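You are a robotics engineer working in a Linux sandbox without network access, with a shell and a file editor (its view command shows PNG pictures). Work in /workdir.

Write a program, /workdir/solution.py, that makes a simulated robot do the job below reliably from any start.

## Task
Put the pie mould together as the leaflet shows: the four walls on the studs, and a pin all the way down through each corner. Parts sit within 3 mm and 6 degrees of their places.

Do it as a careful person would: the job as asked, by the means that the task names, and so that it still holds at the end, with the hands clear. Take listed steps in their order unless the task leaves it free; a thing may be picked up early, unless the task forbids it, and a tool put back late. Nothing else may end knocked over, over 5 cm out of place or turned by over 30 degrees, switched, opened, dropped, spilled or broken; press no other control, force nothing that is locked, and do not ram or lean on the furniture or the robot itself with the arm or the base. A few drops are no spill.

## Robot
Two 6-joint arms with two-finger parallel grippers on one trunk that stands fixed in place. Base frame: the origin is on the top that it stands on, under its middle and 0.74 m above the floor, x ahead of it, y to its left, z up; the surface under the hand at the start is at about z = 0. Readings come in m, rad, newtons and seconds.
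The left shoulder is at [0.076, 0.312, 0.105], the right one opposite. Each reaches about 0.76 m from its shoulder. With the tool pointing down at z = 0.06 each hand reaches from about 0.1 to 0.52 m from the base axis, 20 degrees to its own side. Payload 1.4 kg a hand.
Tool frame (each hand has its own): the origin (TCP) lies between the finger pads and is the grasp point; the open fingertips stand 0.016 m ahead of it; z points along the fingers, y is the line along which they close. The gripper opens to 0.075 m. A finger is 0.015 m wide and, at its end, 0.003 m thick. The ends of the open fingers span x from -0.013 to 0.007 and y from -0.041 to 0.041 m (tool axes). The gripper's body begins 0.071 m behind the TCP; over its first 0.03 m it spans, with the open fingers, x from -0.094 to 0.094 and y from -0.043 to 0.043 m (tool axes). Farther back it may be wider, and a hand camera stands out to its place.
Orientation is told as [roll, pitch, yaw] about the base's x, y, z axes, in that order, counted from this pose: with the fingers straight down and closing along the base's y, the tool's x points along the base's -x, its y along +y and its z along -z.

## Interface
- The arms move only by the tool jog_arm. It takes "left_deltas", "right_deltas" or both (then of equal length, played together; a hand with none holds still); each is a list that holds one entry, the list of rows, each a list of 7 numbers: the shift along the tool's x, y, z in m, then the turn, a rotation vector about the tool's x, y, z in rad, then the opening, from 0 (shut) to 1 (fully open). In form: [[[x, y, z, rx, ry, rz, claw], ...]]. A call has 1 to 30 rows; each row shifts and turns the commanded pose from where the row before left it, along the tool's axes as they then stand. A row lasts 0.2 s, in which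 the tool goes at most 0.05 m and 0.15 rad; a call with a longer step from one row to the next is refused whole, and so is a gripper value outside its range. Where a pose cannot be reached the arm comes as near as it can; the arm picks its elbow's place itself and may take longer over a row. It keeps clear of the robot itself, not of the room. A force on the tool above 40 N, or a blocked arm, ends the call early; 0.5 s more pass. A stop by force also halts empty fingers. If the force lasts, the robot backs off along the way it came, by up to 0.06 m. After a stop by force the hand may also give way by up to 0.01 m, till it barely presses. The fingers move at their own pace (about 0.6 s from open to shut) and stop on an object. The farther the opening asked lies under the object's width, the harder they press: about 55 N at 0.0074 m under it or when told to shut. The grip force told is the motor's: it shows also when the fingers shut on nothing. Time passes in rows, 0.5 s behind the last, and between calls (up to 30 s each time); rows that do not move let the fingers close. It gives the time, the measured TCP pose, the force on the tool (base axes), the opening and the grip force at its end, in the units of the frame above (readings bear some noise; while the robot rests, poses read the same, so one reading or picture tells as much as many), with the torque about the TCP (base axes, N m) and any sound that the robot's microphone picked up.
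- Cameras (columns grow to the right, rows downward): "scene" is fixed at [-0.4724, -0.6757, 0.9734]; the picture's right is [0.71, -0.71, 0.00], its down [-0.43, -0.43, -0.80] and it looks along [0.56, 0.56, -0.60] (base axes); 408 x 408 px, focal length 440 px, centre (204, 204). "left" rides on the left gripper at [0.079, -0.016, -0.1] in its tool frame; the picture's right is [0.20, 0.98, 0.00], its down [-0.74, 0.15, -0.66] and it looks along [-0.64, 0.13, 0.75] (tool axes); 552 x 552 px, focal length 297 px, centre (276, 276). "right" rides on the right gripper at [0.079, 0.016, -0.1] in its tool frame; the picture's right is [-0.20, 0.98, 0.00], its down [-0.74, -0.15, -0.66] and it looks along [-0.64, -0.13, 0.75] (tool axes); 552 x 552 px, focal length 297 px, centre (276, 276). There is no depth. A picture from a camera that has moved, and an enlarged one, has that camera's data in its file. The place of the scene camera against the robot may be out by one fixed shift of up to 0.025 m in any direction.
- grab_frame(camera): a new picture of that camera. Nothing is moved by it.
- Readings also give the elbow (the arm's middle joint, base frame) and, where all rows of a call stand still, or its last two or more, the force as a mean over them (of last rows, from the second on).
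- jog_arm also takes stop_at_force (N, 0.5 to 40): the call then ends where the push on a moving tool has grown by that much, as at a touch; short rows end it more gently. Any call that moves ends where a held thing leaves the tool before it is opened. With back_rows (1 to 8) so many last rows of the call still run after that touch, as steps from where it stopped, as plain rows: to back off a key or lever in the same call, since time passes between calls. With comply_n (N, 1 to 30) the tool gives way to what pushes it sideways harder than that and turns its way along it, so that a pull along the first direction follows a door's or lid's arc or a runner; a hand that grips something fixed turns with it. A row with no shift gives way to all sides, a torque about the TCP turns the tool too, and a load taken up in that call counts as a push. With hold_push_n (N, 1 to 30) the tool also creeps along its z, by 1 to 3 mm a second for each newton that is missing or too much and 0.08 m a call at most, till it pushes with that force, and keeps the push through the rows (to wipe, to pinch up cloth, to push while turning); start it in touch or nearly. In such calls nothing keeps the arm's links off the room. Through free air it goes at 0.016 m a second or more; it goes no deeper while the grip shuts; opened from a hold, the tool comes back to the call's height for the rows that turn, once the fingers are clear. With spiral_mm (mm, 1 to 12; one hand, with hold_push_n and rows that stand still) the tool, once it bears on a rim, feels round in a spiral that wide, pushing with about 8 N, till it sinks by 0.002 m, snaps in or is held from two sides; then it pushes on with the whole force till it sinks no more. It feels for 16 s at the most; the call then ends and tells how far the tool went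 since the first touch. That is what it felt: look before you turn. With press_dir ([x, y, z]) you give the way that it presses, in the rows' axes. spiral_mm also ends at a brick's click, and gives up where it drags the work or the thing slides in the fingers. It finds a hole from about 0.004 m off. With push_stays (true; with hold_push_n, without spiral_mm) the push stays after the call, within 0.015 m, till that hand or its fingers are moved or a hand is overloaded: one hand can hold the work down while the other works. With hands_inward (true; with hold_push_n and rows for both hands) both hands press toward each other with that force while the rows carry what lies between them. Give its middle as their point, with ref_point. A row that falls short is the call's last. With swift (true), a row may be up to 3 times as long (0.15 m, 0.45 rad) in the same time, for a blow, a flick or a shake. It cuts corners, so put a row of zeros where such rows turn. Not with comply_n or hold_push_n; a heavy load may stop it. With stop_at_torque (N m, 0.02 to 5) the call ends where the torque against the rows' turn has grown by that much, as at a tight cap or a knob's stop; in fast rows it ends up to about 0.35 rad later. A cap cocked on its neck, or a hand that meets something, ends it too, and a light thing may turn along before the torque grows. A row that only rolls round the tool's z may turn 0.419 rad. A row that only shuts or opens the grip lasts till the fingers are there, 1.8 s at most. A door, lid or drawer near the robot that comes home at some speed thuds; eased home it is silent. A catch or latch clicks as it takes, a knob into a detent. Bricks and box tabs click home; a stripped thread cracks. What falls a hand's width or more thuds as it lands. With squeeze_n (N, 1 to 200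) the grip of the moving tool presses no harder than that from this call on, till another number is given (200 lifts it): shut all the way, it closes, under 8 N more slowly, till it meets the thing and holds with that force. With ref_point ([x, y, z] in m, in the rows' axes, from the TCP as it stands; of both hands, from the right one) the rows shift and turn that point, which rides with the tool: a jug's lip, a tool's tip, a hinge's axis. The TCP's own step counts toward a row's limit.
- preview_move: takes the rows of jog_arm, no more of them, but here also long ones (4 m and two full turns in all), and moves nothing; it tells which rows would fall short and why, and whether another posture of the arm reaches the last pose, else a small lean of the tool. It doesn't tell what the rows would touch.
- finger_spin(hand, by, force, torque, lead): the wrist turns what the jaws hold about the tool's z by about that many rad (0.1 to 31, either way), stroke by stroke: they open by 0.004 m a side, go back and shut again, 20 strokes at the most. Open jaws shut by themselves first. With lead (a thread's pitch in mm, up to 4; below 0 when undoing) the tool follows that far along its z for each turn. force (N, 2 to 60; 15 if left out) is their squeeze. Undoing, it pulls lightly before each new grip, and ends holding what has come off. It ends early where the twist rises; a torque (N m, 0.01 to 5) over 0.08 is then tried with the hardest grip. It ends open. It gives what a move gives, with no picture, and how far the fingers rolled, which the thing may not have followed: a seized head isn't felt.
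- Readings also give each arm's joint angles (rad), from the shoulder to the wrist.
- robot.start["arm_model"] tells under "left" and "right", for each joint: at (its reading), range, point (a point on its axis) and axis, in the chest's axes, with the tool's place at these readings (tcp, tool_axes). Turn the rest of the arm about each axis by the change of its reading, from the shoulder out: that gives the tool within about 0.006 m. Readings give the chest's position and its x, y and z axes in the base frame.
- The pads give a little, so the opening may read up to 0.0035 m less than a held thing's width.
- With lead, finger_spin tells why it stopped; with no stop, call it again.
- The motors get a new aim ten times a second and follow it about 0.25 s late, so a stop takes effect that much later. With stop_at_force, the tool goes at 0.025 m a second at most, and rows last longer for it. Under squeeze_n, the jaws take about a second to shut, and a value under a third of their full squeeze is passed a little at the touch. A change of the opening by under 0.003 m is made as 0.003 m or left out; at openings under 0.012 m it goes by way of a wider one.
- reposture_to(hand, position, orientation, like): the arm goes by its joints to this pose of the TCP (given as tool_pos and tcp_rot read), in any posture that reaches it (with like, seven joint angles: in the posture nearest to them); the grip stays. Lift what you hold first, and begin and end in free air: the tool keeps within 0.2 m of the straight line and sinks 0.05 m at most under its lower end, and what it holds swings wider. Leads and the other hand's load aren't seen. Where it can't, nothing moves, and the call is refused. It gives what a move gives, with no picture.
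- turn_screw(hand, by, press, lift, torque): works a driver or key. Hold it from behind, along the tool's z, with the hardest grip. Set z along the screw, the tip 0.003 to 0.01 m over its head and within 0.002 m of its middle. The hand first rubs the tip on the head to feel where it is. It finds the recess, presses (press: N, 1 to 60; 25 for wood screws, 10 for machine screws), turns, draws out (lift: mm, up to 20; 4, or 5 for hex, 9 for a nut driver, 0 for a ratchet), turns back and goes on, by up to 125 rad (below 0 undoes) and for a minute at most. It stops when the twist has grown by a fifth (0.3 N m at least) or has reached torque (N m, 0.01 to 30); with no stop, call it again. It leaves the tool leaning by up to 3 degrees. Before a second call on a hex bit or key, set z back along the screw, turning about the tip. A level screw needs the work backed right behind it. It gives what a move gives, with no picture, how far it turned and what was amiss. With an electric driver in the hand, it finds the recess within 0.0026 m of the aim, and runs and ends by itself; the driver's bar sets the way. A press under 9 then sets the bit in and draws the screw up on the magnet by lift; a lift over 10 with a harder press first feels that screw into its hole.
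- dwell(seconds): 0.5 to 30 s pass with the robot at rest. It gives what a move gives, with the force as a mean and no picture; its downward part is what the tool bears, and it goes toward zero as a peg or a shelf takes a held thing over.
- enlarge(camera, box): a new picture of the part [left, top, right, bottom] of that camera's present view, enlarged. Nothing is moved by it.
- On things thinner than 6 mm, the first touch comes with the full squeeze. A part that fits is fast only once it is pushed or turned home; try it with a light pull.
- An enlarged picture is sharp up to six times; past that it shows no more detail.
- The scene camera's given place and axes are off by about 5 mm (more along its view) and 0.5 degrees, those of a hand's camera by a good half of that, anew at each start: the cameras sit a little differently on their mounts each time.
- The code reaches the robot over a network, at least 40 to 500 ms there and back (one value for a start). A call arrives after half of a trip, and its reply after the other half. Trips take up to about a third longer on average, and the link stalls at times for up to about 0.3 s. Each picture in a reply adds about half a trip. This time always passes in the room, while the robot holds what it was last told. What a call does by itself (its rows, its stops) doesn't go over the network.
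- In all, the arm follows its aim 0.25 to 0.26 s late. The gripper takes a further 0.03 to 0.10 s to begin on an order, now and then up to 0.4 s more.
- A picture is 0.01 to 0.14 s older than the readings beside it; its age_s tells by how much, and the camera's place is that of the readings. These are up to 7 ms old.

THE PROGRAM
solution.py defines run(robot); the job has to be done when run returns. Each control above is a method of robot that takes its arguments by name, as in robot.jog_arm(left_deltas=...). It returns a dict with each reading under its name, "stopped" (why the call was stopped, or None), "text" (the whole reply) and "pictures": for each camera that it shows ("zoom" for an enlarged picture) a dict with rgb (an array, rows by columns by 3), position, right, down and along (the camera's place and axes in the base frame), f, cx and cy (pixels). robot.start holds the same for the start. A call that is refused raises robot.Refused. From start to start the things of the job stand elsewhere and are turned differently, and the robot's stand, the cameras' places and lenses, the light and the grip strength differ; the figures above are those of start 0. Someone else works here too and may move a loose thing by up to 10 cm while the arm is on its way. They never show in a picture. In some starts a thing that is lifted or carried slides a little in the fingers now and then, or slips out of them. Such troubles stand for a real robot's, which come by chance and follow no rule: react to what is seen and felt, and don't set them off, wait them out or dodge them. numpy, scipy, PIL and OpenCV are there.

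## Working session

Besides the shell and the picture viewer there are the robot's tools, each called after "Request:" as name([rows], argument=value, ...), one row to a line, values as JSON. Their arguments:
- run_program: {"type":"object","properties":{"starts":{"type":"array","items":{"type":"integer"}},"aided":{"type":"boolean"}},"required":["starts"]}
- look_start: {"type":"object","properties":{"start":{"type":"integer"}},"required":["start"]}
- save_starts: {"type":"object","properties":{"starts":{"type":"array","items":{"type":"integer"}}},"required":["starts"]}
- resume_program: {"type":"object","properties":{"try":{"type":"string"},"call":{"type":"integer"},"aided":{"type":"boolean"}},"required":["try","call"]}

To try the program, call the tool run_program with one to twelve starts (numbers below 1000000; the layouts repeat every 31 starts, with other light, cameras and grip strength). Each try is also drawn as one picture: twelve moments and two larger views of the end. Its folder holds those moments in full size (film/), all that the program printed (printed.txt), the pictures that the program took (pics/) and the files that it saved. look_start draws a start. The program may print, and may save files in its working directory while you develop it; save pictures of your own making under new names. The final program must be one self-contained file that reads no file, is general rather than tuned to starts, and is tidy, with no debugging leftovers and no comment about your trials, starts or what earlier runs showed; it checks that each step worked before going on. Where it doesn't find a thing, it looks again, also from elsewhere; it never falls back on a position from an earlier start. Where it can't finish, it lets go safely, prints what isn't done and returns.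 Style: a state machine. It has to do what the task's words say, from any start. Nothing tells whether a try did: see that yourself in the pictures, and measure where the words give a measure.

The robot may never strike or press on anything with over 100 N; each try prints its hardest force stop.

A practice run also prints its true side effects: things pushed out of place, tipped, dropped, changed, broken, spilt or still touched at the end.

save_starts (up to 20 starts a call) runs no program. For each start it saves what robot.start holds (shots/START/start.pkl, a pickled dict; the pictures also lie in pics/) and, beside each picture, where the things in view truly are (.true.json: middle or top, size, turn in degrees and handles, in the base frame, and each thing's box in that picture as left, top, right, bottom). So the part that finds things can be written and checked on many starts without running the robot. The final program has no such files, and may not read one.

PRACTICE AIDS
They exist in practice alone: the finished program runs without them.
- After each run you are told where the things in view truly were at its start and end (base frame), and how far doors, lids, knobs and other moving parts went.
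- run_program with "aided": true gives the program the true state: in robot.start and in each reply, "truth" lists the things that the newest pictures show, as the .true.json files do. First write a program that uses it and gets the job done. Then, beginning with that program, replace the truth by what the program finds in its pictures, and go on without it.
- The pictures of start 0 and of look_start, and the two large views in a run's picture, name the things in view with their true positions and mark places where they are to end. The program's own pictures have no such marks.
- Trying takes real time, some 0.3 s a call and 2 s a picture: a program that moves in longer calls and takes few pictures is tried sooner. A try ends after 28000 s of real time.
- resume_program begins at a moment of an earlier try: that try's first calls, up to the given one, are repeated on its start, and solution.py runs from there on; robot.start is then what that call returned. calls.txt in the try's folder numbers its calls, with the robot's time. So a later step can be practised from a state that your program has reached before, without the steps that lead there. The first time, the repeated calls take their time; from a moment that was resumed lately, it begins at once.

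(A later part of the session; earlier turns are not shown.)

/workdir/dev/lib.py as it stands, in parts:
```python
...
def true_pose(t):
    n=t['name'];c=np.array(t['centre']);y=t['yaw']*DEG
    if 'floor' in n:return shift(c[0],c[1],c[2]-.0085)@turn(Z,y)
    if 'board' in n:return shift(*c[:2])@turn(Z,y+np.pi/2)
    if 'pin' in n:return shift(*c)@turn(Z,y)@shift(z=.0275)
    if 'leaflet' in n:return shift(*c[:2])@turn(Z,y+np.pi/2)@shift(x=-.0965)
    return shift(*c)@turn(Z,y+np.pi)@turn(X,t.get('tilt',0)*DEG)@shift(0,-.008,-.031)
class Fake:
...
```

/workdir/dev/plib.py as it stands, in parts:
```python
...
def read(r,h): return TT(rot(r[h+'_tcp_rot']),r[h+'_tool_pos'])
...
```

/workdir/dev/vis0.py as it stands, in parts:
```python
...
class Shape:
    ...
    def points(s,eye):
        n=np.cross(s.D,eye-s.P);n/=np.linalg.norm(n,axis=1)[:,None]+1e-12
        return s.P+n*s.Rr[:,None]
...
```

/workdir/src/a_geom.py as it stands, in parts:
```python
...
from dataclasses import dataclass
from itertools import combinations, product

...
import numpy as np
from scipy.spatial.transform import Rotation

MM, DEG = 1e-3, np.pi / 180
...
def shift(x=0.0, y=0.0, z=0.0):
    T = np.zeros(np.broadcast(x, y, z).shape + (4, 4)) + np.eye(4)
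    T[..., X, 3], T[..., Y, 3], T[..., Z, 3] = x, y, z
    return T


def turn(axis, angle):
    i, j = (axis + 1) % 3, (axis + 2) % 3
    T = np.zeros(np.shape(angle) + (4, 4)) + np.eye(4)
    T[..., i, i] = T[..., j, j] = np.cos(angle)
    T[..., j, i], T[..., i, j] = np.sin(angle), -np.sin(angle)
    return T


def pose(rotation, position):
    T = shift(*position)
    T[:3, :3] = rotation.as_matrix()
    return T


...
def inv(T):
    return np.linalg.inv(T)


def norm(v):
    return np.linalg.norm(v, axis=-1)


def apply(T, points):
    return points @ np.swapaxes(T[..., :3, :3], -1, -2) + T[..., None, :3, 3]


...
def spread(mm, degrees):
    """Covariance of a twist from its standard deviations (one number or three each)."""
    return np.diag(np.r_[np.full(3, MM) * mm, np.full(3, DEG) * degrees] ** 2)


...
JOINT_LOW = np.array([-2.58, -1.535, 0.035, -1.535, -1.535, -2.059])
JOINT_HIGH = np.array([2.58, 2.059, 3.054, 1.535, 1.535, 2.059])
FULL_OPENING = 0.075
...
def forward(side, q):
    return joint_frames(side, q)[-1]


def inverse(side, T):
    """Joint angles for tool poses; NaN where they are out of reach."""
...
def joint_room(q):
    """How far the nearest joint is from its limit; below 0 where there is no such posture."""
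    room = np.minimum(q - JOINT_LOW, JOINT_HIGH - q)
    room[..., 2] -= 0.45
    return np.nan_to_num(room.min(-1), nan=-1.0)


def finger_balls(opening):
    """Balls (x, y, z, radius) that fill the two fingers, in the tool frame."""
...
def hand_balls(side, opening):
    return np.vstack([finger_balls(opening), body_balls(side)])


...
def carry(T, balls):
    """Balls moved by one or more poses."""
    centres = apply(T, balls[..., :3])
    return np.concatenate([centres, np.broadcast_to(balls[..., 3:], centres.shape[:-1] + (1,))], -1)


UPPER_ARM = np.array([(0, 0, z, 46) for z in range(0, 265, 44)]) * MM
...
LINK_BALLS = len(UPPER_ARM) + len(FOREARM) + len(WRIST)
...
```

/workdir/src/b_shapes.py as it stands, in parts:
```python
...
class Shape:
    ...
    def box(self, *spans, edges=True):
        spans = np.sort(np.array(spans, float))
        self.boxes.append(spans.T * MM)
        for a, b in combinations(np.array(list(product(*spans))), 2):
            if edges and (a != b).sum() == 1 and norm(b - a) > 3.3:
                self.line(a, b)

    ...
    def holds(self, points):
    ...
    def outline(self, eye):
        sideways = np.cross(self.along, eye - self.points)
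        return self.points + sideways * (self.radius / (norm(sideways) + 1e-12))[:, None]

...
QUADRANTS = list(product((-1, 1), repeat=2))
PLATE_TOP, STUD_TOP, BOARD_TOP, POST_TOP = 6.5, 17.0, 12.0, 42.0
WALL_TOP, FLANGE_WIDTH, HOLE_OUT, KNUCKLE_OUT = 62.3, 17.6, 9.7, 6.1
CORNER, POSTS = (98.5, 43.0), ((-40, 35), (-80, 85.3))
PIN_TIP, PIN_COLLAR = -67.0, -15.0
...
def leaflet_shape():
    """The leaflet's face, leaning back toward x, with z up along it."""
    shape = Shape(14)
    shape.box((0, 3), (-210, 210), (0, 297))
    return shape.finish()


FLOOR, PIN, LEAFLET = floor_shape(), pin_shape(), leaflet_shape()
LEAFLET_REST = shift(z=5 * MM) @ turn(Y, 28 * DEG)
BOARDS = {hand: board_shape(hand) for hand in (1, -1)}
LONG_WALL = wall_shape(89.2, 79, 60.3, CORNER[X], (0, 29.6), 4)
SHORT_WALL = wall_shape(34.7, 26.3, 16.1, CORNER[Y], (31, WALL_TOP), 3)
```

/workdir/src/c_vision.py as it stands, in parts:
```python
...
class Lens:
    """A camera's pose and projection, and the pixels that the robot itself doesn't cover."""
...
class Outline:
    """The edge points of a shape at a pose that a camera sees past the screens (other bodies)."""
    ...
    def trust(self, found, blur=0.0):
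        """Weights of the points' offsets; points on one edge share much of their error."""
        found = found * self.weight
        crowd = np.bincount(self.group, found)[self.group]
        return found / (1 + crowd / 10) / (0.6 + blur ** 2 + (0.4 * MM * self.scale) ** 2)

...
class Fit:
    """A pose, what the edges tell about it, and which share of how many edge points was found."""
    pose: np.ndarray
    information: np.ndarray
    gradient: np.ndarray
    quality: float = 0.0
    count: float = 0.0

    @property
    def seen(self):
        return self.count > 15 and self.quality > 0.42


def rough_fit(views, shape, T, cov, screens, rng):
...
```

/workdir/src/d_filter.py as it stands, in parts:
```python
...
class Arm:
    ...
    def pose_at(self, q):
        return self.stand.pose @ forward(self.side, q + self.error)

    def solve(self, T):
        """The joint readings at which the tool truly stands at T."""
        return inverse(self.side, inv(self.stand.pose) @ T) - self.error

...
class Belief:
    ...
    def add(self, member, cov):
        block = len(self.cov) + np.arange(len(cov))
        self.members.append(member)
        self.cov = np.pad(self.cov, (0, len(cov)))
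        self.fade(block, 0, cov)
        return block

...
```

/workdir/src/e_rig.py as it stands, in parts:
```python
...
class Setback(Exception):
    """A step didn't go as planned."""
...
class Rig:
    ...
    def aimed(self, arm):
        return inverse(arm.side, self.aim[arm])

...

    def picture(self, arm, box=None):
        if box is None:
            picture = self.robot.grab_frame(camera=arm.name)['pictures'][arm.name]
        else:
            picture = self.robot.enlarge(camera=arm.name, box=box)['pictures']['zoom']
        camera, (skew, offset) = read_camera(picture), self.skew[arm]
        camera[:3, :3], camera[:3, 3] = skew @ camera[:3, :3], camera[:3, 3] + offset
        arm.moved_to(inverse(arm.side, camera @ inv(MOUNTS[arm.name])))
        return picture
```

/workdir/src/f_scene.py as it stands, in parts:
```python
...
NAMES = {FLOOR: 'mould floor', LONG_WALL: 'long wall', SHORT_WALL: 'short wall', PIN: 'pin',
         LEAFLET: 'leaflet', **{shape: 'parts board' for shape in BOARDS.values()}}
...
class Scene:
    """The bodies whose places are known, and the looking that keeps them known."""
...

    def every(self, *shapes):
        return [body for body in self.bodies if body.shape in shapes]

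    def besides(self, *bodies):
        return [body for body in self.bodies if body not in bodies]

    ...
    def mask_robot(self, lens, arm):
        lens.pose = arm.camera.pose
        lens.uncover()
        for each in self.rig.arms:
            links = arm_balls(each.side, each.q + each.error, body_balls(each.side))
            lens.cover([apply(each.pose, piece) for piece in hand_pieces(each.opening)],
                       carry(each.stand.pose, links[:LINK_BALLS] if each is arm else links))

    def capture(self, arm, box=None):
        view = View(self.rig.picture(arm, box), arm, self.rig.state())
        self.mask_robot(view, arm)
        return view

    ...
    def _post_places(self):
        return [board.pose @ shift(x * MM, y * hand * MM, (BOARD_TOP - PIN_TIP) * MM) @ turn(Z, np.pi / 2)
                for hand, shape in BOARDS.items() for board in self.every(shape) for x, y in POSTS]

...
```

```bash
cd /workdir; python - <<'E'
s=open('/workdir/src/b_shapes.py').read()
s=s.replace("    shape.box((0, 3), (-210, 210), (0, 297))\n","    shape.box((0, 20), (-210, 210), (0, 297))\n")
s=s.replace("    shape.box((0, 20), (-210, 210), (0, 297))\n","    shape.box((0, 3), (-210, 210), (0, 297))\n    shape.box((3, 40), (-210, 210), (0, 297), edges=False)\n")
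s+='''
# Where the parts belong, in the mould floor's frame, and the points that must meet their places.
SLOTS = {LONG_WALL: turn(Z, np.array([0, 180]) * DEG) @ shift(0, (CORNER[Y] - KNUCKLE_OUT) * MM, PLATE_TOP * MM),
         SHORT_WALL: turn(Z, np.array([90, 270]) * DEG) @ shift(0, (CORNER[X] - KNUCKLE_OUT) * MM, PLATE_TOP * MM),
         PIN: shift(*(np.array(QUADRANTS) * CORNER * MM).T, (PLATE_TOP + WALL_TOP - PIN_COLLAR) * MM)}
KEY_POINTS = {LONG_WALL: np.array([(-75, HOLE_OUT, 0), (75, HOLE_OUT, 0), (0, 0, 30)]) * MM,
              SHORT_WALL: np.array([(-30, HOLE_OUT, 0), (30, HOLE_OUT, 0), (0, 0, 35)]) * MM,
              PIN: np.array([(0, 0, PIN_TIP), (0, 0, -40)]) * MM}
'''
open('/workdir/src/b_shapes.py','w').write(s)
s=open('/workdir/src/a_geom.py').read()
s=s.replace("from scipy.spatial.transform","from scipy.optimize import linear_sum_assignment\nfrom scipy.spatial.distance import cdist\nfrom scipy.spatial.transform")
s=s.replace("from itertools import combinations, product","from functools import lru_cache\nfrom itertools import combinations, permutations, product")
open('/workdir/src/a_geom.py','w').write(s)
E
cat > src/g_plan.py <<'E'


# ------------------------------------------------------------------ ways to hold the parts

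@dataclass(eq=False)
class Grip:
    """The tool's pose in a part's frame. Only an upright grip can put the part in its place."""
    pose: np.ndarray
    opening: float
    cost: float
    upright: bool = False
    grounded: bool = False  # the fingertips go down until they touch what the part lies on


def tool_on(point, fingers, closing, lean):
    """A tool pose in a part's frame (mm), leaning by so many degrees in the plane of its pads."""
    axes = np.transpose([np.cross(closing, fingers), closing, fingers])
    return pose(Rotation.from_matrix(axes), np.multiply(point, MM)) @ turn(Y, lean * DEG)


def wall_grips(shape, places):
    grips, tip = [], shift(z=-16 * MM)
    for x, way in product(places, (-1, 1)):
        for lean, depth in product((15, 0, -15, -30, -45), (26, 19)):
            T = tool_on((x, 0.6, WALL_TOP - depth * np.cos(lean * DEG)), (0, 0, -1), (0, way, 0), lean)
            cost = abs(x) / 60 + abs(lean) / 45 + (26 - depth) / 20
            grips += [Grip(T @ tip, opening, cost + (0.034 - opening) * 50, True) for opening in (0.034, 0.018)]
        for lean in (0, -20):
            T = tool_on((x, 4.5, 1.5), (0, -1, 0), (0, 0, way), lean)
            grips.append(Grip(T @ tip, 0.024, abs(x) / 60 + abs(lean) / 30))
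        for side, roll, depth, lean in product((-1, 1), (0, 5, 10), (0, 3, 6), (0, -20)):
            T = tool_on((x, 0.8 + side * depth, WALL_TOP), (0, side, 0), (0, 0, way), lean)
            rim = shift(x * MM, 0, WALL_TOP * MM)
            T = rim @ turn(X, side * roll * DEG) @ shift(z=-WALL_TOP * MM / 2) @ inv(rim) @ T
            cost = 0.6 + abs(x) / 60 + abs(lean) / 30 + (6 - depth) / 6 + abs(roll - 5 * (side + 1)) / 20
            grips.append(Grip(T @ tip, FULL_OPENING, cost, grounded=True))
    return [grip for grip in grips if all(knuckle_room(shape, grip, opening) > 3.5 * MM
                                          for opening in (grip.opening, 0.062 if grip.grounded else 0.003))]


def knuckle_room(shape, grip, opening):
    balls = carry(grip.pose, finger_balls(opening))
    return (shape.distance(balls[:, :3], [2, 3, 5, 6]) - balls[:, 3]).min()


def pin_grips():
    grips = []
    for way, lean in product((-1, 1), (15, 0, -15, -30, -45)):
        T = tool_on((0, 0, 0), (0, 0, -1), (0, way, 0), lean) @ shift(2.5 * MM, 0, -8.5 * MM)
        grips.append(Grip(T, 0.026, abs(lean) / 45, True))
    for way, side, lean, depth in product((-1, 1), (-1, 1), (0, -20), (-1, 1)):
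        T = tool_on((0, side * depth, -27), (0, side, 0), (way, 0, 0), lean) @ shift(z=-16 * MM)
        grips.append(Grip(T, 0.03, abs(lean) / 30 + (1 - depth) / 4, grounded=True))
    return grips


GRIPS = {LONG_WALL: wall_grips(LONG_WALL, (-40, -20, 0, 20, 40)),
         SHORT_WALL: wall_grips(SHORT_WALL, (-14, -7, 0, 7, 14)), PIN: pin_grips()}


# ------------------------------------------------------------------ planning

REST = np.array([0.8, -0.5, 1.85, 1.45, 0, 0])
POLE_RADIUS, LINK_MARGIN, ROUTE_MARGIN = 0.055, 0.012, 0.025
STAND_OFF, LIFT, HOVER = 0.05, 0.055, {LONG_WALL: 0.05, SHORT_WALL: 0.08, PIN: 0.085}
DETOUR = 8.0


def mirrored(arm, q):
    return q * (arm.side, 1, 1, 1, arm.side, arm.side)


def ball_gaps(balls, others):
    """For each of the balls, the distance to the nearest of the others."""
    low, high = (others[:, :3] - others[:, 3:]).min(0), (others[:, :3] + others[:, 3:]).max(0)
    gaps = norm(balls[..., :3] - np.clip(balls[..., :3], low, high)) - balls[..., 3]
    near = gaps < 0.05
    gaps[near] = (cdist(balls[near][:, :3], others[:, :3]) - others[:, 3]).min(1) - balls[near][:, 3]
    return gaps


def body_gaps(balls, bodies):
    """For each of the balls, the distance to the table or the nearest of the bodies."""
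    gaps = balls[..., Z] - balls[..., 3]
    for body in bodies:
        own = apply(inv(body.pose), balls[..., :3].reshape(-1, 3)).reshape(balls[..., :3].shape)
        distance = norm(own - np.clip(own, *body.shape.extent))
        near = distance - balls[..., 3] < 0.04
        distance[near] = body.shape.distance(own[near])
        gaps = np.minimum(gaps, distance - balls[..., 3])
    return gaps


def strain(postures):
    """Cost of going through postures (first axis) near the joints' limits."""
    room = joint_room(postures).min(0)
    return np.where(room > 0.025, 1.5 * np.exp(-np.maximum(room, 0) / 0.1), np.inf)


def squeeze(gap, least):
    """Cost of passing so near to something."""
    return np.where(gap > least, 2 * np.exp(-np.maximum(gap - least, 0) / 0.004), np.inf)


@dataclass
class Step:
    cost: float
    part: Body
    slot: int
    arm: Arm
    grip: Grip


class Planner:
    def __init__(self, scene):
        self.scene, self.rig, self.rng = scene, scene.rig, scene.rng

    def gaps(self, arm, postures, hand, bodies, others=None):
        """For each posture, how far arm and hand are from the bodies, the robot and other balls."""
        balls = arm.balls(postures, hand)
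        balls[:, :LINK_BALLS, 3] += LINK_MARGIN
        upper, balls = balls[:, :len(UPPER_ARM)], balls[:, len(UPPER_ARM):]
        gaps = np.minimum(body_gaps(balls, bodies), norm(balls[..., :2]) - balls[..., 3] - POLE_RADIUS)
        if others is not None:
            gaps = np.minimum(gaps, ball_gaps(balls, others))
        hand = balls[:, LINK_BALLS - len(UPPER_ARM)::2, None]
        own = norm(hand[..., :3] - upper[:, None, :, :3]) - hand[..., 3] - UPPER_ARM[:, 3]
        return np.minimum(gaps.min(1), own.min((1, 2), initial=1))

    def volume(self, arm, postures=None):
        """Balls that fill an arm, as it stands or in any of the postures."""
        balls = arm.balls(arm.q[None] if postures is None else postures, arm.hand())
        balls[:, :LINK_BALLS, 3] += LINK_MARGIN
        return balls.reshape(-1, 4)

    def route(self, arm, goal):
        """Postures that lead to the goal through free air."""
        start, hand, others = self.rig.aimed(arm), arm.hand(), self.volume(self.rig.other(arm))
        bodies = self.scene.besides(arm.load)
        ends = np.array([start, goal])
        tools, end_gaps = forward(arm.side, ends), self.gaps(arm, ends, hand, bodies, others)
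        nodes = [inverse(arm.side, shift(z=up) @ tools) for up in (0.04, 0.09)]
        nodes += [inverse(arm.side, tools @ shift(z=-0.06)), ends - (0, 0.3, 0, 0, 0, 0), ends * (1, 0, 0, 0, 1, 1) + REST * (0, 1, 1, 1, 0, 0)]
        nodes += [[mirrored(arm, REST)], np.linspace(start, goal, 40) + self.rng.normal((0, -0.3, 0, 0, 0, 0), 0.35, (40, 6))]
        nodes = np.vstack(nodes)
        nodes = nodes[joint_room(nodes) > 0.01]
        nodes = np.vstack([ends, nodes[self.gaps(arm, nodes, hand, bodies, others) > ROUTE_MARGIN]])
        lengths = cdist(*[nodes * (3, 3, 2.5, 1.5, 1.5, 0.8)] * 2)

        @lru_cache(None)
        def is_free(i, j):
            postures = np.linspace(nodes[i], nodes[j], int(lengths[i, j] / 0.08) + 3)
            away = norm(forward(arm.side, postures)[:, None, :3, 3] - tools[:, :3, 3])
            margin = np.minimum(ROUTE_MARGIN, (0.8 * end_gaps - 0.001 + 0.2 * away).min(1))
            return (self.gaps(arm, postures, hand, bodies, others) > margin).all()

        paths = [(0, *stops, 1) for count in range(3) for stops in permutations(range(2, len(nodes)), count)]
        for path in sorted(paths, key=lambda path: lengths[path[:-1], path[1:]].sum()):
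            if all(is_free(i, j) for i, j in zip(path, path[1:])):
                return nodes[list(path[1:])]
        raise Setback(f'the {arm.name} arm has no free way')

    def _passage(self, arm, tools, openings, least, bodies):
        """Cost of each of several ways, each given by tool poses along the first axis."""
        postures = arm.solve(tools)
        costs = strain(postures)
        for opening in set(openings[costs < np.inf]):
            these = np.flatnonzero((costs < np.inf) & (openings == opening))
            gaps = self.gaps(arm, postures[:, these].reshape(-1, 6), hand_balls(arm.side, opening), bodies)
            gaps = gaps.reshape(len(tools), -1).min(0)
            costs[these] += squeeze(gaps, least[these]) * np.where(least[these] > 0, 1, 0.2)
        return costs

    def pick_costs(self, arm, part, at=None):
        grips = GRIPS[part.shape]
        tools = (part.pose if at is None else at) @ np.array([grip.pose for grip in grips])
        ways = np.array([tools, tools @ shift(z=-STAND_OFF / 2), tools @ shift(z=-STAND_OFF), shift(z=LIFT) @ tools])
        least = np.array([-1.5 * MM if grip.grounded else 1.5 * MM for grip in grips])
        costs = self._passage(arm, ways, np.array([grip.opening for grip in grips]), least, self.scene.besides(part))
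        # The hand's camera stands to one side of the fingers, and should see a wall's flange.
        blind = [grip.upright and part.shape is not PIN and grip.pose[Y, Y] * arm.side > 0 for grip in grips]
        return costs + [grip.cost for grip in grips] + 0.2 * np.array(blind) + np.where(tools[:, Z, Z] < -0.5, 0, np.inf)

    def put_costs(self, arm, part, holds, places):
        """Costs of putting a part at places, with the tool at holds in its frame (broadcast)."""
        tools = places @ holds
        size, tools = tools.shape[:-2], tools.reshape(-1, 4, 4)
        ways = np.array([tools, tools @ shift(z=-STAND_OFF), shift(z=HOVER[part.shape]) @ tools])
        each = np.ones(len(tools))
        return self._passage(arm, ways, RELEASE * each, 2 * MM * each, self.scene.besides(part)).reshape(size)

    def slot_costs(self, arm, part, slot, holds):
        """The least cost for each of the holds, and the part's pose in the floor's frame for it."""
        spins = np.arange(0, 360, 30) if part.shape is PIN else np.zeros(1)
        places = SLOTS[part.shape][slot] @ turn(Z, spins * DEG)
        costs = self.put_costs(arm, part, holds[:, None], self.scene.floor.pose @ places) + 4 * (spins % 180 > 0)
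        return costs.min(1), places[costs.argmin(1)]

    def grip_costs(self, arm, part, slot):
        """For each of the part's grips, the cost of putting it into the slot."""
        grips = GRIPS[part.shape]
        upright = np.array([grip.upright for grip in grips])
        costs = np.full(len(grips), np.inf)
        costs[upright] = self.slot_costs(arm, part, slot, np.array([grip.pose for grip in grips])[upright])[0]
        return costs

    def steps(self, parts, slots):
        """The best step for each part and slot; one with a detour where there is no direct one."""
        grips, steps = GRIPS[parts[0].shape], {}
        detours = np.array([DETOUR if grip.upright else DETOUR + 3 for grip in grips])
        for arm in self.rig.arms:
            puts = {slot: self.grip_costs(arm, parts[0], slot) for slot in slots}
            for part in parts:
                picks = self.pick_costs(arm, part)
                for slot in slots:
                    costs = picks + np.minimum(puts[slot], detours)
                    step = Step(costs.min(), part, slot, arm, grips[costs.argmin()])
                    steps[part, slot] = min(steps.get((part, slot), step), step, key=lambda step: step.cost)
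        return steps

    def next_step(self, parts, slots):
        steps = self.steps(parts, slots)
        table = [[min(steps[part, slot].cost, 99) for slot in slots] for part in parts]
        step = min((steps[parts[i], slots[j]] for i, j in zip(*linear_sum_assignment(table))),
                   key=lambda step: step.cost)
        if step.cost == np.inf:
            raise Setback(f'no hand can get at the {NAMES[step.part.shape]}')
        return step

    def meeting(self, giver, part, hold, opening, slots):
        """A posture in which the giver can pass the part on, and the other hand's grip for it."""
        taker, bodies = self.rig.other(giver), self.scene.besides(part)
        puts = np.min([self.grip_costs(taker, part, slot) for slot in slots], 0)
        giving = hand_balls(giver.side, opening)
        leaving = np.vstack([carry(hold @ shift(z=-back), hand_balls(giver.side, width))
                             for back, width in ((0, opening), (0, opening + 0.012), (0.02, opening + 0.012))])
        postures = self.rng.uniform(JOINT_LOW, JOINT_HIGH, (60000, 6))
        places = giver.pose_at(postures) @ inv(hold)
        near = (abs(places[:, :3, 3] - (0.34, 0, 0.2)) < (0.14, 0.22, 0.1)).all(1)
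        postures, places = postures[near], places[near]
        effort = strain(np.array([postures, giver.solve(places @ hold @ shift(z=-STAND_OFF))])) + 5 * places[:, Z, 3]
        options = []
        for grip, put in zip(GRIPS[part.shape], puts):
            if grip.upright:
                backs = shift(z=-np.array([0, 0.4, 1]) * STAND_OFF)
                taking = np.vstack([carry(grip.pose @ backs, hand_balls(taker.side, width)) for width in (grip.opening, 0.003)])
                cost = grip.cost + min(put, DETOUR) + squeeze(ball_gaps(taking, leaving).min(), 4 * MM)
                if cost < np.inf:
                    costs = cost + effort + strain(taker.solve(places @ grip.pose @ backs[:, None]))
                    options += [(costs[i], i, grip) for i in np.argsort(costs)[:12] if costs[i] < np.inf]
        hand = np.vstack([giving, carry(inv(hold), part.shape.balls)])
        for cost, i, grip in sorted(options, key=lambda option: option[0])[:150]:
            theirs = taker.solve(places[i] @ grip.pose @ shift(z=-np.array([0, 1]) * STAND_OFF))
            own = giver.solve(places[i] @ hold @ shift(z=-np.array([0, 1]) * STAND_OFF))
            taking = hand_balls(taker.side, grip.opening)
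            if (self.gaps(giver, own, hand, bodies, taker.balls(theirs[0], taking)[:LINK_BALLS]).min() > 0.03 and
                    self.gaps(taker, theirs, taking, bodies, giver.balls(own[0], giving)[:LINK_BALLS]).min() > 0.03):
                return cost, postures[i], grip
        return np.inf, None, None

    def spare_place(self, arm, part, slots):
        """Where to stand a held wall so that a new grip can take it to a slot."""
        count, hold = 3000, inv(part.local)
        places = shift(*self.rng.uniform((0.17, -0.42), (0.5, 0.42), (count, 2)).T) @ turn(Z, self.rng.uniform(0, 2 * np.pi, count))
        for board in self.scene.every(*BOARDS.values()):
            on = (abs(apply(inv(board.pose) @ places, part.shape.corners)[..., :2]) < 0.12).all((1, 2))
            places[on, Z, 3] = board.pose[Z, 3] + BOARD_TOP * MM
        places = places[strain(arm.solve(places @ hold)[None]) < 0.5]
        around = np.vstack([part.shape.corners + (x, y, 0) for x, y in 0.012 * np.array(QUADRANTS)] +
                           [part.shape.points[::12] + (0, y, 0) for y in (-0.014, 0, 0.014)])
        around = np.c_[around + (0, 0, 4 * MM), np.zeros(len(around))]
        places = places[body_gaps(carry(places, around), self.scene.besides(part)).min(1) > 2 * MM][:60]
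        costs = self.put_costs(arm, part, hold, places)
        puts = {each: np.min([self.grip_costs(each, part, slot) for slot in slots], 0) for each in self.rig.arms}
        for i in np.flatnonzero(costs < 1.5):
            costs[i] += min(2 * DETOUR, *((self.pick_costs(each, part, places[i]) + puts[each]).min() for each in puts)) - 3 * DETOUR
        if not (costs < np.inf).any():
            raise Setback('there is no room to stand the wall')
        return places[costs.argmin()]

    def viewpoint(self, arm, bodies, points, keep_off=None, shun=None):
        """A posture from which the arm's camera best tells where the bodies are around the points."""
        count, other = 5000, self.rig.other(arm)
        around, down, roll, up, far = self.rng.uniform((0, 105, 0, 10, 0.17), (360, 170, 360, 28, 0.38), (count, 5)).T
        cameras = (shift(*points.mean(0)) @ turn(Z, around * DEG) @ turn(Y, down * DEG) @ shift(z=-far)
                   @ turn(Z, roll * DEG) @ turn(X, -up * DEG))
        postures = arm.solve(cameras @ inv(arm.camera.local))
        usable = joint_room(postures) > 0.04
        if shun is not None:
            usable &= norm(cameras[:, :3, 3] - shun) > 0.14
        postures = postures[usable]
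        travel = norm((postures - arm.q) * (1, 1, 1, 0.7, 0.7, 0.4))
        order = np.argsort(travel + self.rng.uniform(0, 2, len(travel)))[:250]
        gaps = self.gaps(arm, postures[order], arm.hand(), self.scene.besides(arm.load), self.volume(other, keep_off))
        order = order[gaps > 0.035][:45]
        if len(order) == 0:
            return None
        known = [np.linalg.inv(spread(4, 4)) + 0.3 * told * (other.load is not None)
                 for told in self.scene.foresee(other, other.q, bodies)]
        levers = [np.concatenate([np.tile(np.eye(3), (len(points), 1, 1)),
                                  np.cross(apply(inv(body.pose), points)[:, None], np.eye(3))], 2) for body in bodies]

        def doubt(i):
            told = self.scene.foresee(arm, postures[i], bodies)
            variances = [np.einsum('nij,jk,nik', J, np.linalg.inv(a + b), J) for J, a, b in zip(levers, known, told)]
            return np.sqrt(variances).sum() * (1 + 0.08 * travel[i])

        return postures[min(order, key=doubt)]
E
python - <<'E'
s=open('/workdir/src/g_plan.py').read()
s=s.replace("DETOUR = 8.0","RELEASE, DETOUR = 0.02, 8.0")
open('/workdir/src/g_plan.py','w').write(s)
s=open('/workdir/src/f_scene.py').read()
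s=s.replace('''    def every(self''','''    @property
    def floor(self):
        return self.every(FLOOR)[0]

    def every(self''')
s=s.replace('''    def capture(self''','''    def foresee(self, arm, q, bodies):
        """What a picture from this posture would tell about each of the bodies."""
        present, arm.q = arm.q, q
        lens = self.rig.lens(arm)
        self.mask_robot(lens, arm)
        outlines = [Outline(lens, body.shape, body.pose, self.besides(body)) for body in bodies]
        arm.q = present
        return [(outline.pull.T * outline.trust(0.5)) @ outline.pull for outline in outlines]

    def capture(self''')
open('/workdir/src/f_scene.py','w').write(s)
s=open('/workdir/src/e_rig.py').read()
s=s.replace('''    def picture(self''','''    def lens(self, arm):
        picture = self.robot.start['pictures'][arm.name]
        return Lens(arm.camera.pose, picture['f'], (picture['cx'], picture['cy']), len(picture['rgb']))

    def picture(self''')
open('/workdir/src/e_rig.py','w').write(s)
s=open('/workdir/src/c_vision.py').read()
s=s.replace("crowd = np.bincount(self.group, found)[self.group]","crowd = np.bincount(self.group, found, 1)[self.group]")
open('/workdir/src/c_vision.py','w').write(s)
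E
grep -n "tilt\| [1-9][0-9]*$" tmp/truth.txt | grep wall | awk '$NF>0' | head -40; ls shots/0 shots/0/pics; grep -c pin tmp/truth.txt; grep pin tmp/truth.txt | grep -v "0.051\]" | head
```

```text
3:   long mould wall [0.326, 0.567, 0.004] [0.209, 0.019, 0.062] 174.0 100
34:   short mould wall [0.402, -0.09, 0.007] [0.098, 0.019, 0.062] -156.0 95
shots/0:
pics
start.pkl

shots/0/pics:
000_left.json
000_left.png
000_left.true.json
000_right.json
000_right.png
000_right.true.json
000_scene.json
000_scene.png
000_scene.true.json
11
```

```bash
cd /workdir; cat > dev/mock.py <<'E'
exec(open('/workdir/dev/lib.py').read())
def layout(s):
    out=[]
    for f in glob.glob(f'/workdir/shots/{s}/pics/*.true.json'):
        j=json.load(open(f));j=j if isinstance(j,list) else j.get('things',j)
        for t in j:
            if 'mould' in t['name'] and not any(u['name']==t['name'] and norm(np.array(u['centre'])-t['centre'])<.02 for u in out):out.append(t)
    return out
def mock(s):
    r=Fake(0,0);r.start=pickle.load(open(f'/workdir/shots/{s}/start.pkl','rb'));sc=Scene(r);c=spread(1,1)
    for a in sc.rig.arms:a.stand.local=np.eye(4);a.q=mirrored(a,REST);sc.rig.aim[a]=forward(a.side,a.q)
    for t in layout(s):
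        n=t['name'];T=true_pose(t)
        if 'floor' in n:sc.add(FLOOR,T,c)
        elif 'leaflet' in n:sc.add(LEAFLET,T@LEAFLET_REST,c)
        elif 'board' in n:sc.add(BOARDS[1 if 'pale' in n else -1],T,c)
        elif 'wall' in n:
            sh=LONG_WALL if 'long' in n else SHORT_WALL;ft=t['foot_top_z']
            Ts=[true_pose(dict(t,tilt=k*t['tilt'])) for k in(1,-1)]
            if t['tilt']>60:T=Ts[1] if t['tilt'] in(95,100) else Ts[0]
            sc.add(sh,T,c)
    for T in sc._post_places():sc.add(PIN,T,c)
    return sc
E
cat > dev/f1.py <<'E'
exec(open('/workdir/dev/mock.py').read())
print({NAMES[k]:(len(v),sum(g.upright for g in v)) for k,v in GRIPS.items()})
for s in map(int,sys.argv[1:]):
    sc=mock(s);P=Planner(sc);out=[];t0=time.time()
    for sh in NEEDED:
        parts=sc.every(sh);slots=list(range(NEEDED[sh]))
        while parts:
            try:st=P.next_step(parts,slots)
            except Setback as e:out.append(NAMES[sh][0]+':FAIL');parts[0].local=sc.floor.pose@SLOTS[sh][slots[0]];parts.pop(0);slots.pop(0);continue
            o='%s%s%.1f'%(NAMES[sh][0],st.arm.name[0].upper(),st.cost)
            if not st.grip.upright:
                c,q,g=P.meeting(st.arm,st.part,st.grip.pose,.062 if st.grip.grounded else .003,[st.slot]);o+='(H%s %.1f)'%('g' if st.grip.grounded else 'f',c)
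            elif st.cost>=DETOUR:
                T=st.part.local;st.part.local=inv(st.grip.pose);st.part.parent=st.arm
                try:o+='(R %s)'%P.spare_place(st.arm,st.part,[st.slot])[:3,3].round(2)
                except Setback:o+='(R none)'
                st.part.parent=None
            out.append(o);st.part.local=sc.floor.pose@SLOTS[sh][st.slot];parts.remove(st.part);slots.remove(st.slot)
    print(s,' '.join(out),'%.0fs'%(time.time()-t0),flush=True)
E
python dev/f1.py $(seq 0 15) > tmp/o1 2>&1 & python dev/f1.py $(seq 16 30) >tmp/o2 2>&1; wait; cat tmp/o1 tmp/o2
```

```text
{'long wall': (580, 200), 'short wall': (500, 120), 'pin': (26, 10)}
0 lR1.0 lL12.0(Hg 2.0) sR0.7 sL1.3 pR1.2 pL1.6 pR1.8 pL1.9 3s
1 lR0.4 lL0.4 sR1.6 sL2.3 pL1.4 pR1.7 pR1.9 pL2.0 2s
2 lR0.6 lL0.7 sL1.6 sR12.9(Hg 4.7) pL1.2 pL1.6 pR1.8 pR5.1 2s
3 lR0.7 lL1.5 sR1.2 sL8.3(R [0.27 0.08 0.  ]) pR1.5 pR1.7 pL1.7 pL5.9 6s
4 lR0.4 lL0.7 sL0.6 sR11.9(Hf 9.1) pR1.4 pL1.5 pL2.5 pR5.0 3s
5 lL0.3 lR12.3(Hf 1.2) sL0.8 sL0.9 pR1.4 pL1.7 pL1.9 pR3.0 4s
6 lL0.4 lL1.1 sL0.8 sR8.5(R [ 0.27 -0.08  0.01]) pL1.2 pL1.2 pL1.5 pL1.5 8s
7 lL0.3 lR0.7 sL0.7 sR1.2 pR1.1 pR1.4 pL1.5 pL2.5 2s
8 lR0.4 lL0.6 sL0.8 sL1.0 pL1.2 pL1.2 pR1.4 pR2.3 2s
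9 lL0.7 lL0.9 sR11.5(Hf 3.3) s:FAIL pL1.3 pL1.5 pR2.0 pR2.6 3s
10 lL0.7 lR12.2(Hf 1.5) sL0.5 sL1.5 pR1.6 pL1.7 pR1.8 pL1.9 3s
11 lR0.6 lL0.8 sR1.0 sL8.5(R [0.22 0.05 0.  ]) pL1.5 pL1.9 pR2.7 pR3.3 9s
12 lR0.5 lL1.0 sR0.7 sL1.5 pR1.4 pR1.4 pR1.8 pL3.8 2s
13 lL0.6 lR1.0 sR0.8 pR1.0 pR1.1 pL5.5 pL5.8 1s
14 lR0.4 lL11.6(Hf 1.0) sR0.7 sR1.3 pL1.3 pR1.4 pL1.5 pR1.5 3s
15 lL0.4 lR0.9 sL0.5 sL3.1 pL1.1 pL1.2 pL1.7 pL1.9 1s
{'long wall': (580, 200), 'short wall': (500, 120), 'pin': (26, 10)}
16 lL0.3 lR1.2 sL0.9 sL1.8 pL1.3 pR1.4 pL1.4 pR1.5 2s
17 lL0.4 lL0.9 sL1.0 sR8.6(R [ 0.33 -0.02  0.01]) pL1.2 pL1.2 pL1.6 pL1.7 7s
18 lL0.3 lR0.7 sL0.5 sR12.5(Hf 3.4) pR1.1 pR1.6 pL2.2 pL5.6 3s
19 lR0.6 lL0.6 sL0.6 sR8.4(R [ 0.35 -0.09  0.  ]) pL1.7 pR1.7 pL2.9 pR5.5 6s
20 lR0.6 lL1.5 sR0.5 sL8.5(R [0.2  0.07 0.  ]) pR1.3 pR1.8 pL2.1 pL2.8 8s
21 lR1.5 lL2.1 sR0.8 sR2.6 pL1.2 pL1.7 pR2.0 pL2.2 2s
22 lL0.8 lR1.0 sR1.6 sL1.7 pL1.1 pR1.4 pL1.5 pL1.7 1s
23 lL0.4 lR1.2 sL0.8 sL13.2(Hg inf) pL1.2 pL1.5 pL1.6 pL1.7 2s
24 lL0.5 lR0.6 sL0.9 sR1.8 pL1.1 pL1.2 pR1.7 pR1.7 2s
25 lL0.6 lR1.4 sL1.0 sL11.5(Hf 2.1) pL1.7 pR1.4 pR2.3 pL5.4 3s
26 lR0.6 lL0.6 sR0.7 sR2.8 pR1.5 pL2.0 pR5.2 pL5.9 2s
27 lR0.5 lL1.0 sL11.2(Hf 9.0) pL1.6 pL1.8 pR1.9 pR2.1 3s
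28 lL11.6(Hf 1.1) l:FAIL sR0.8 sL11.7(Hf 3.1) pL1.1 pL1.5 pR2.0 pR2.2 6s
29 lL0.4 lR1.3 sL0.5 sR11.8(Hf 4.1) pR1.0 pR1.5 pL2.0 pL5.3 4s
30 lL0.6 lR12.1(Hg 2.2) sR1.2 sL1.2 pR1.4 pR1.5 pL5.3 pL5.6 2s
```

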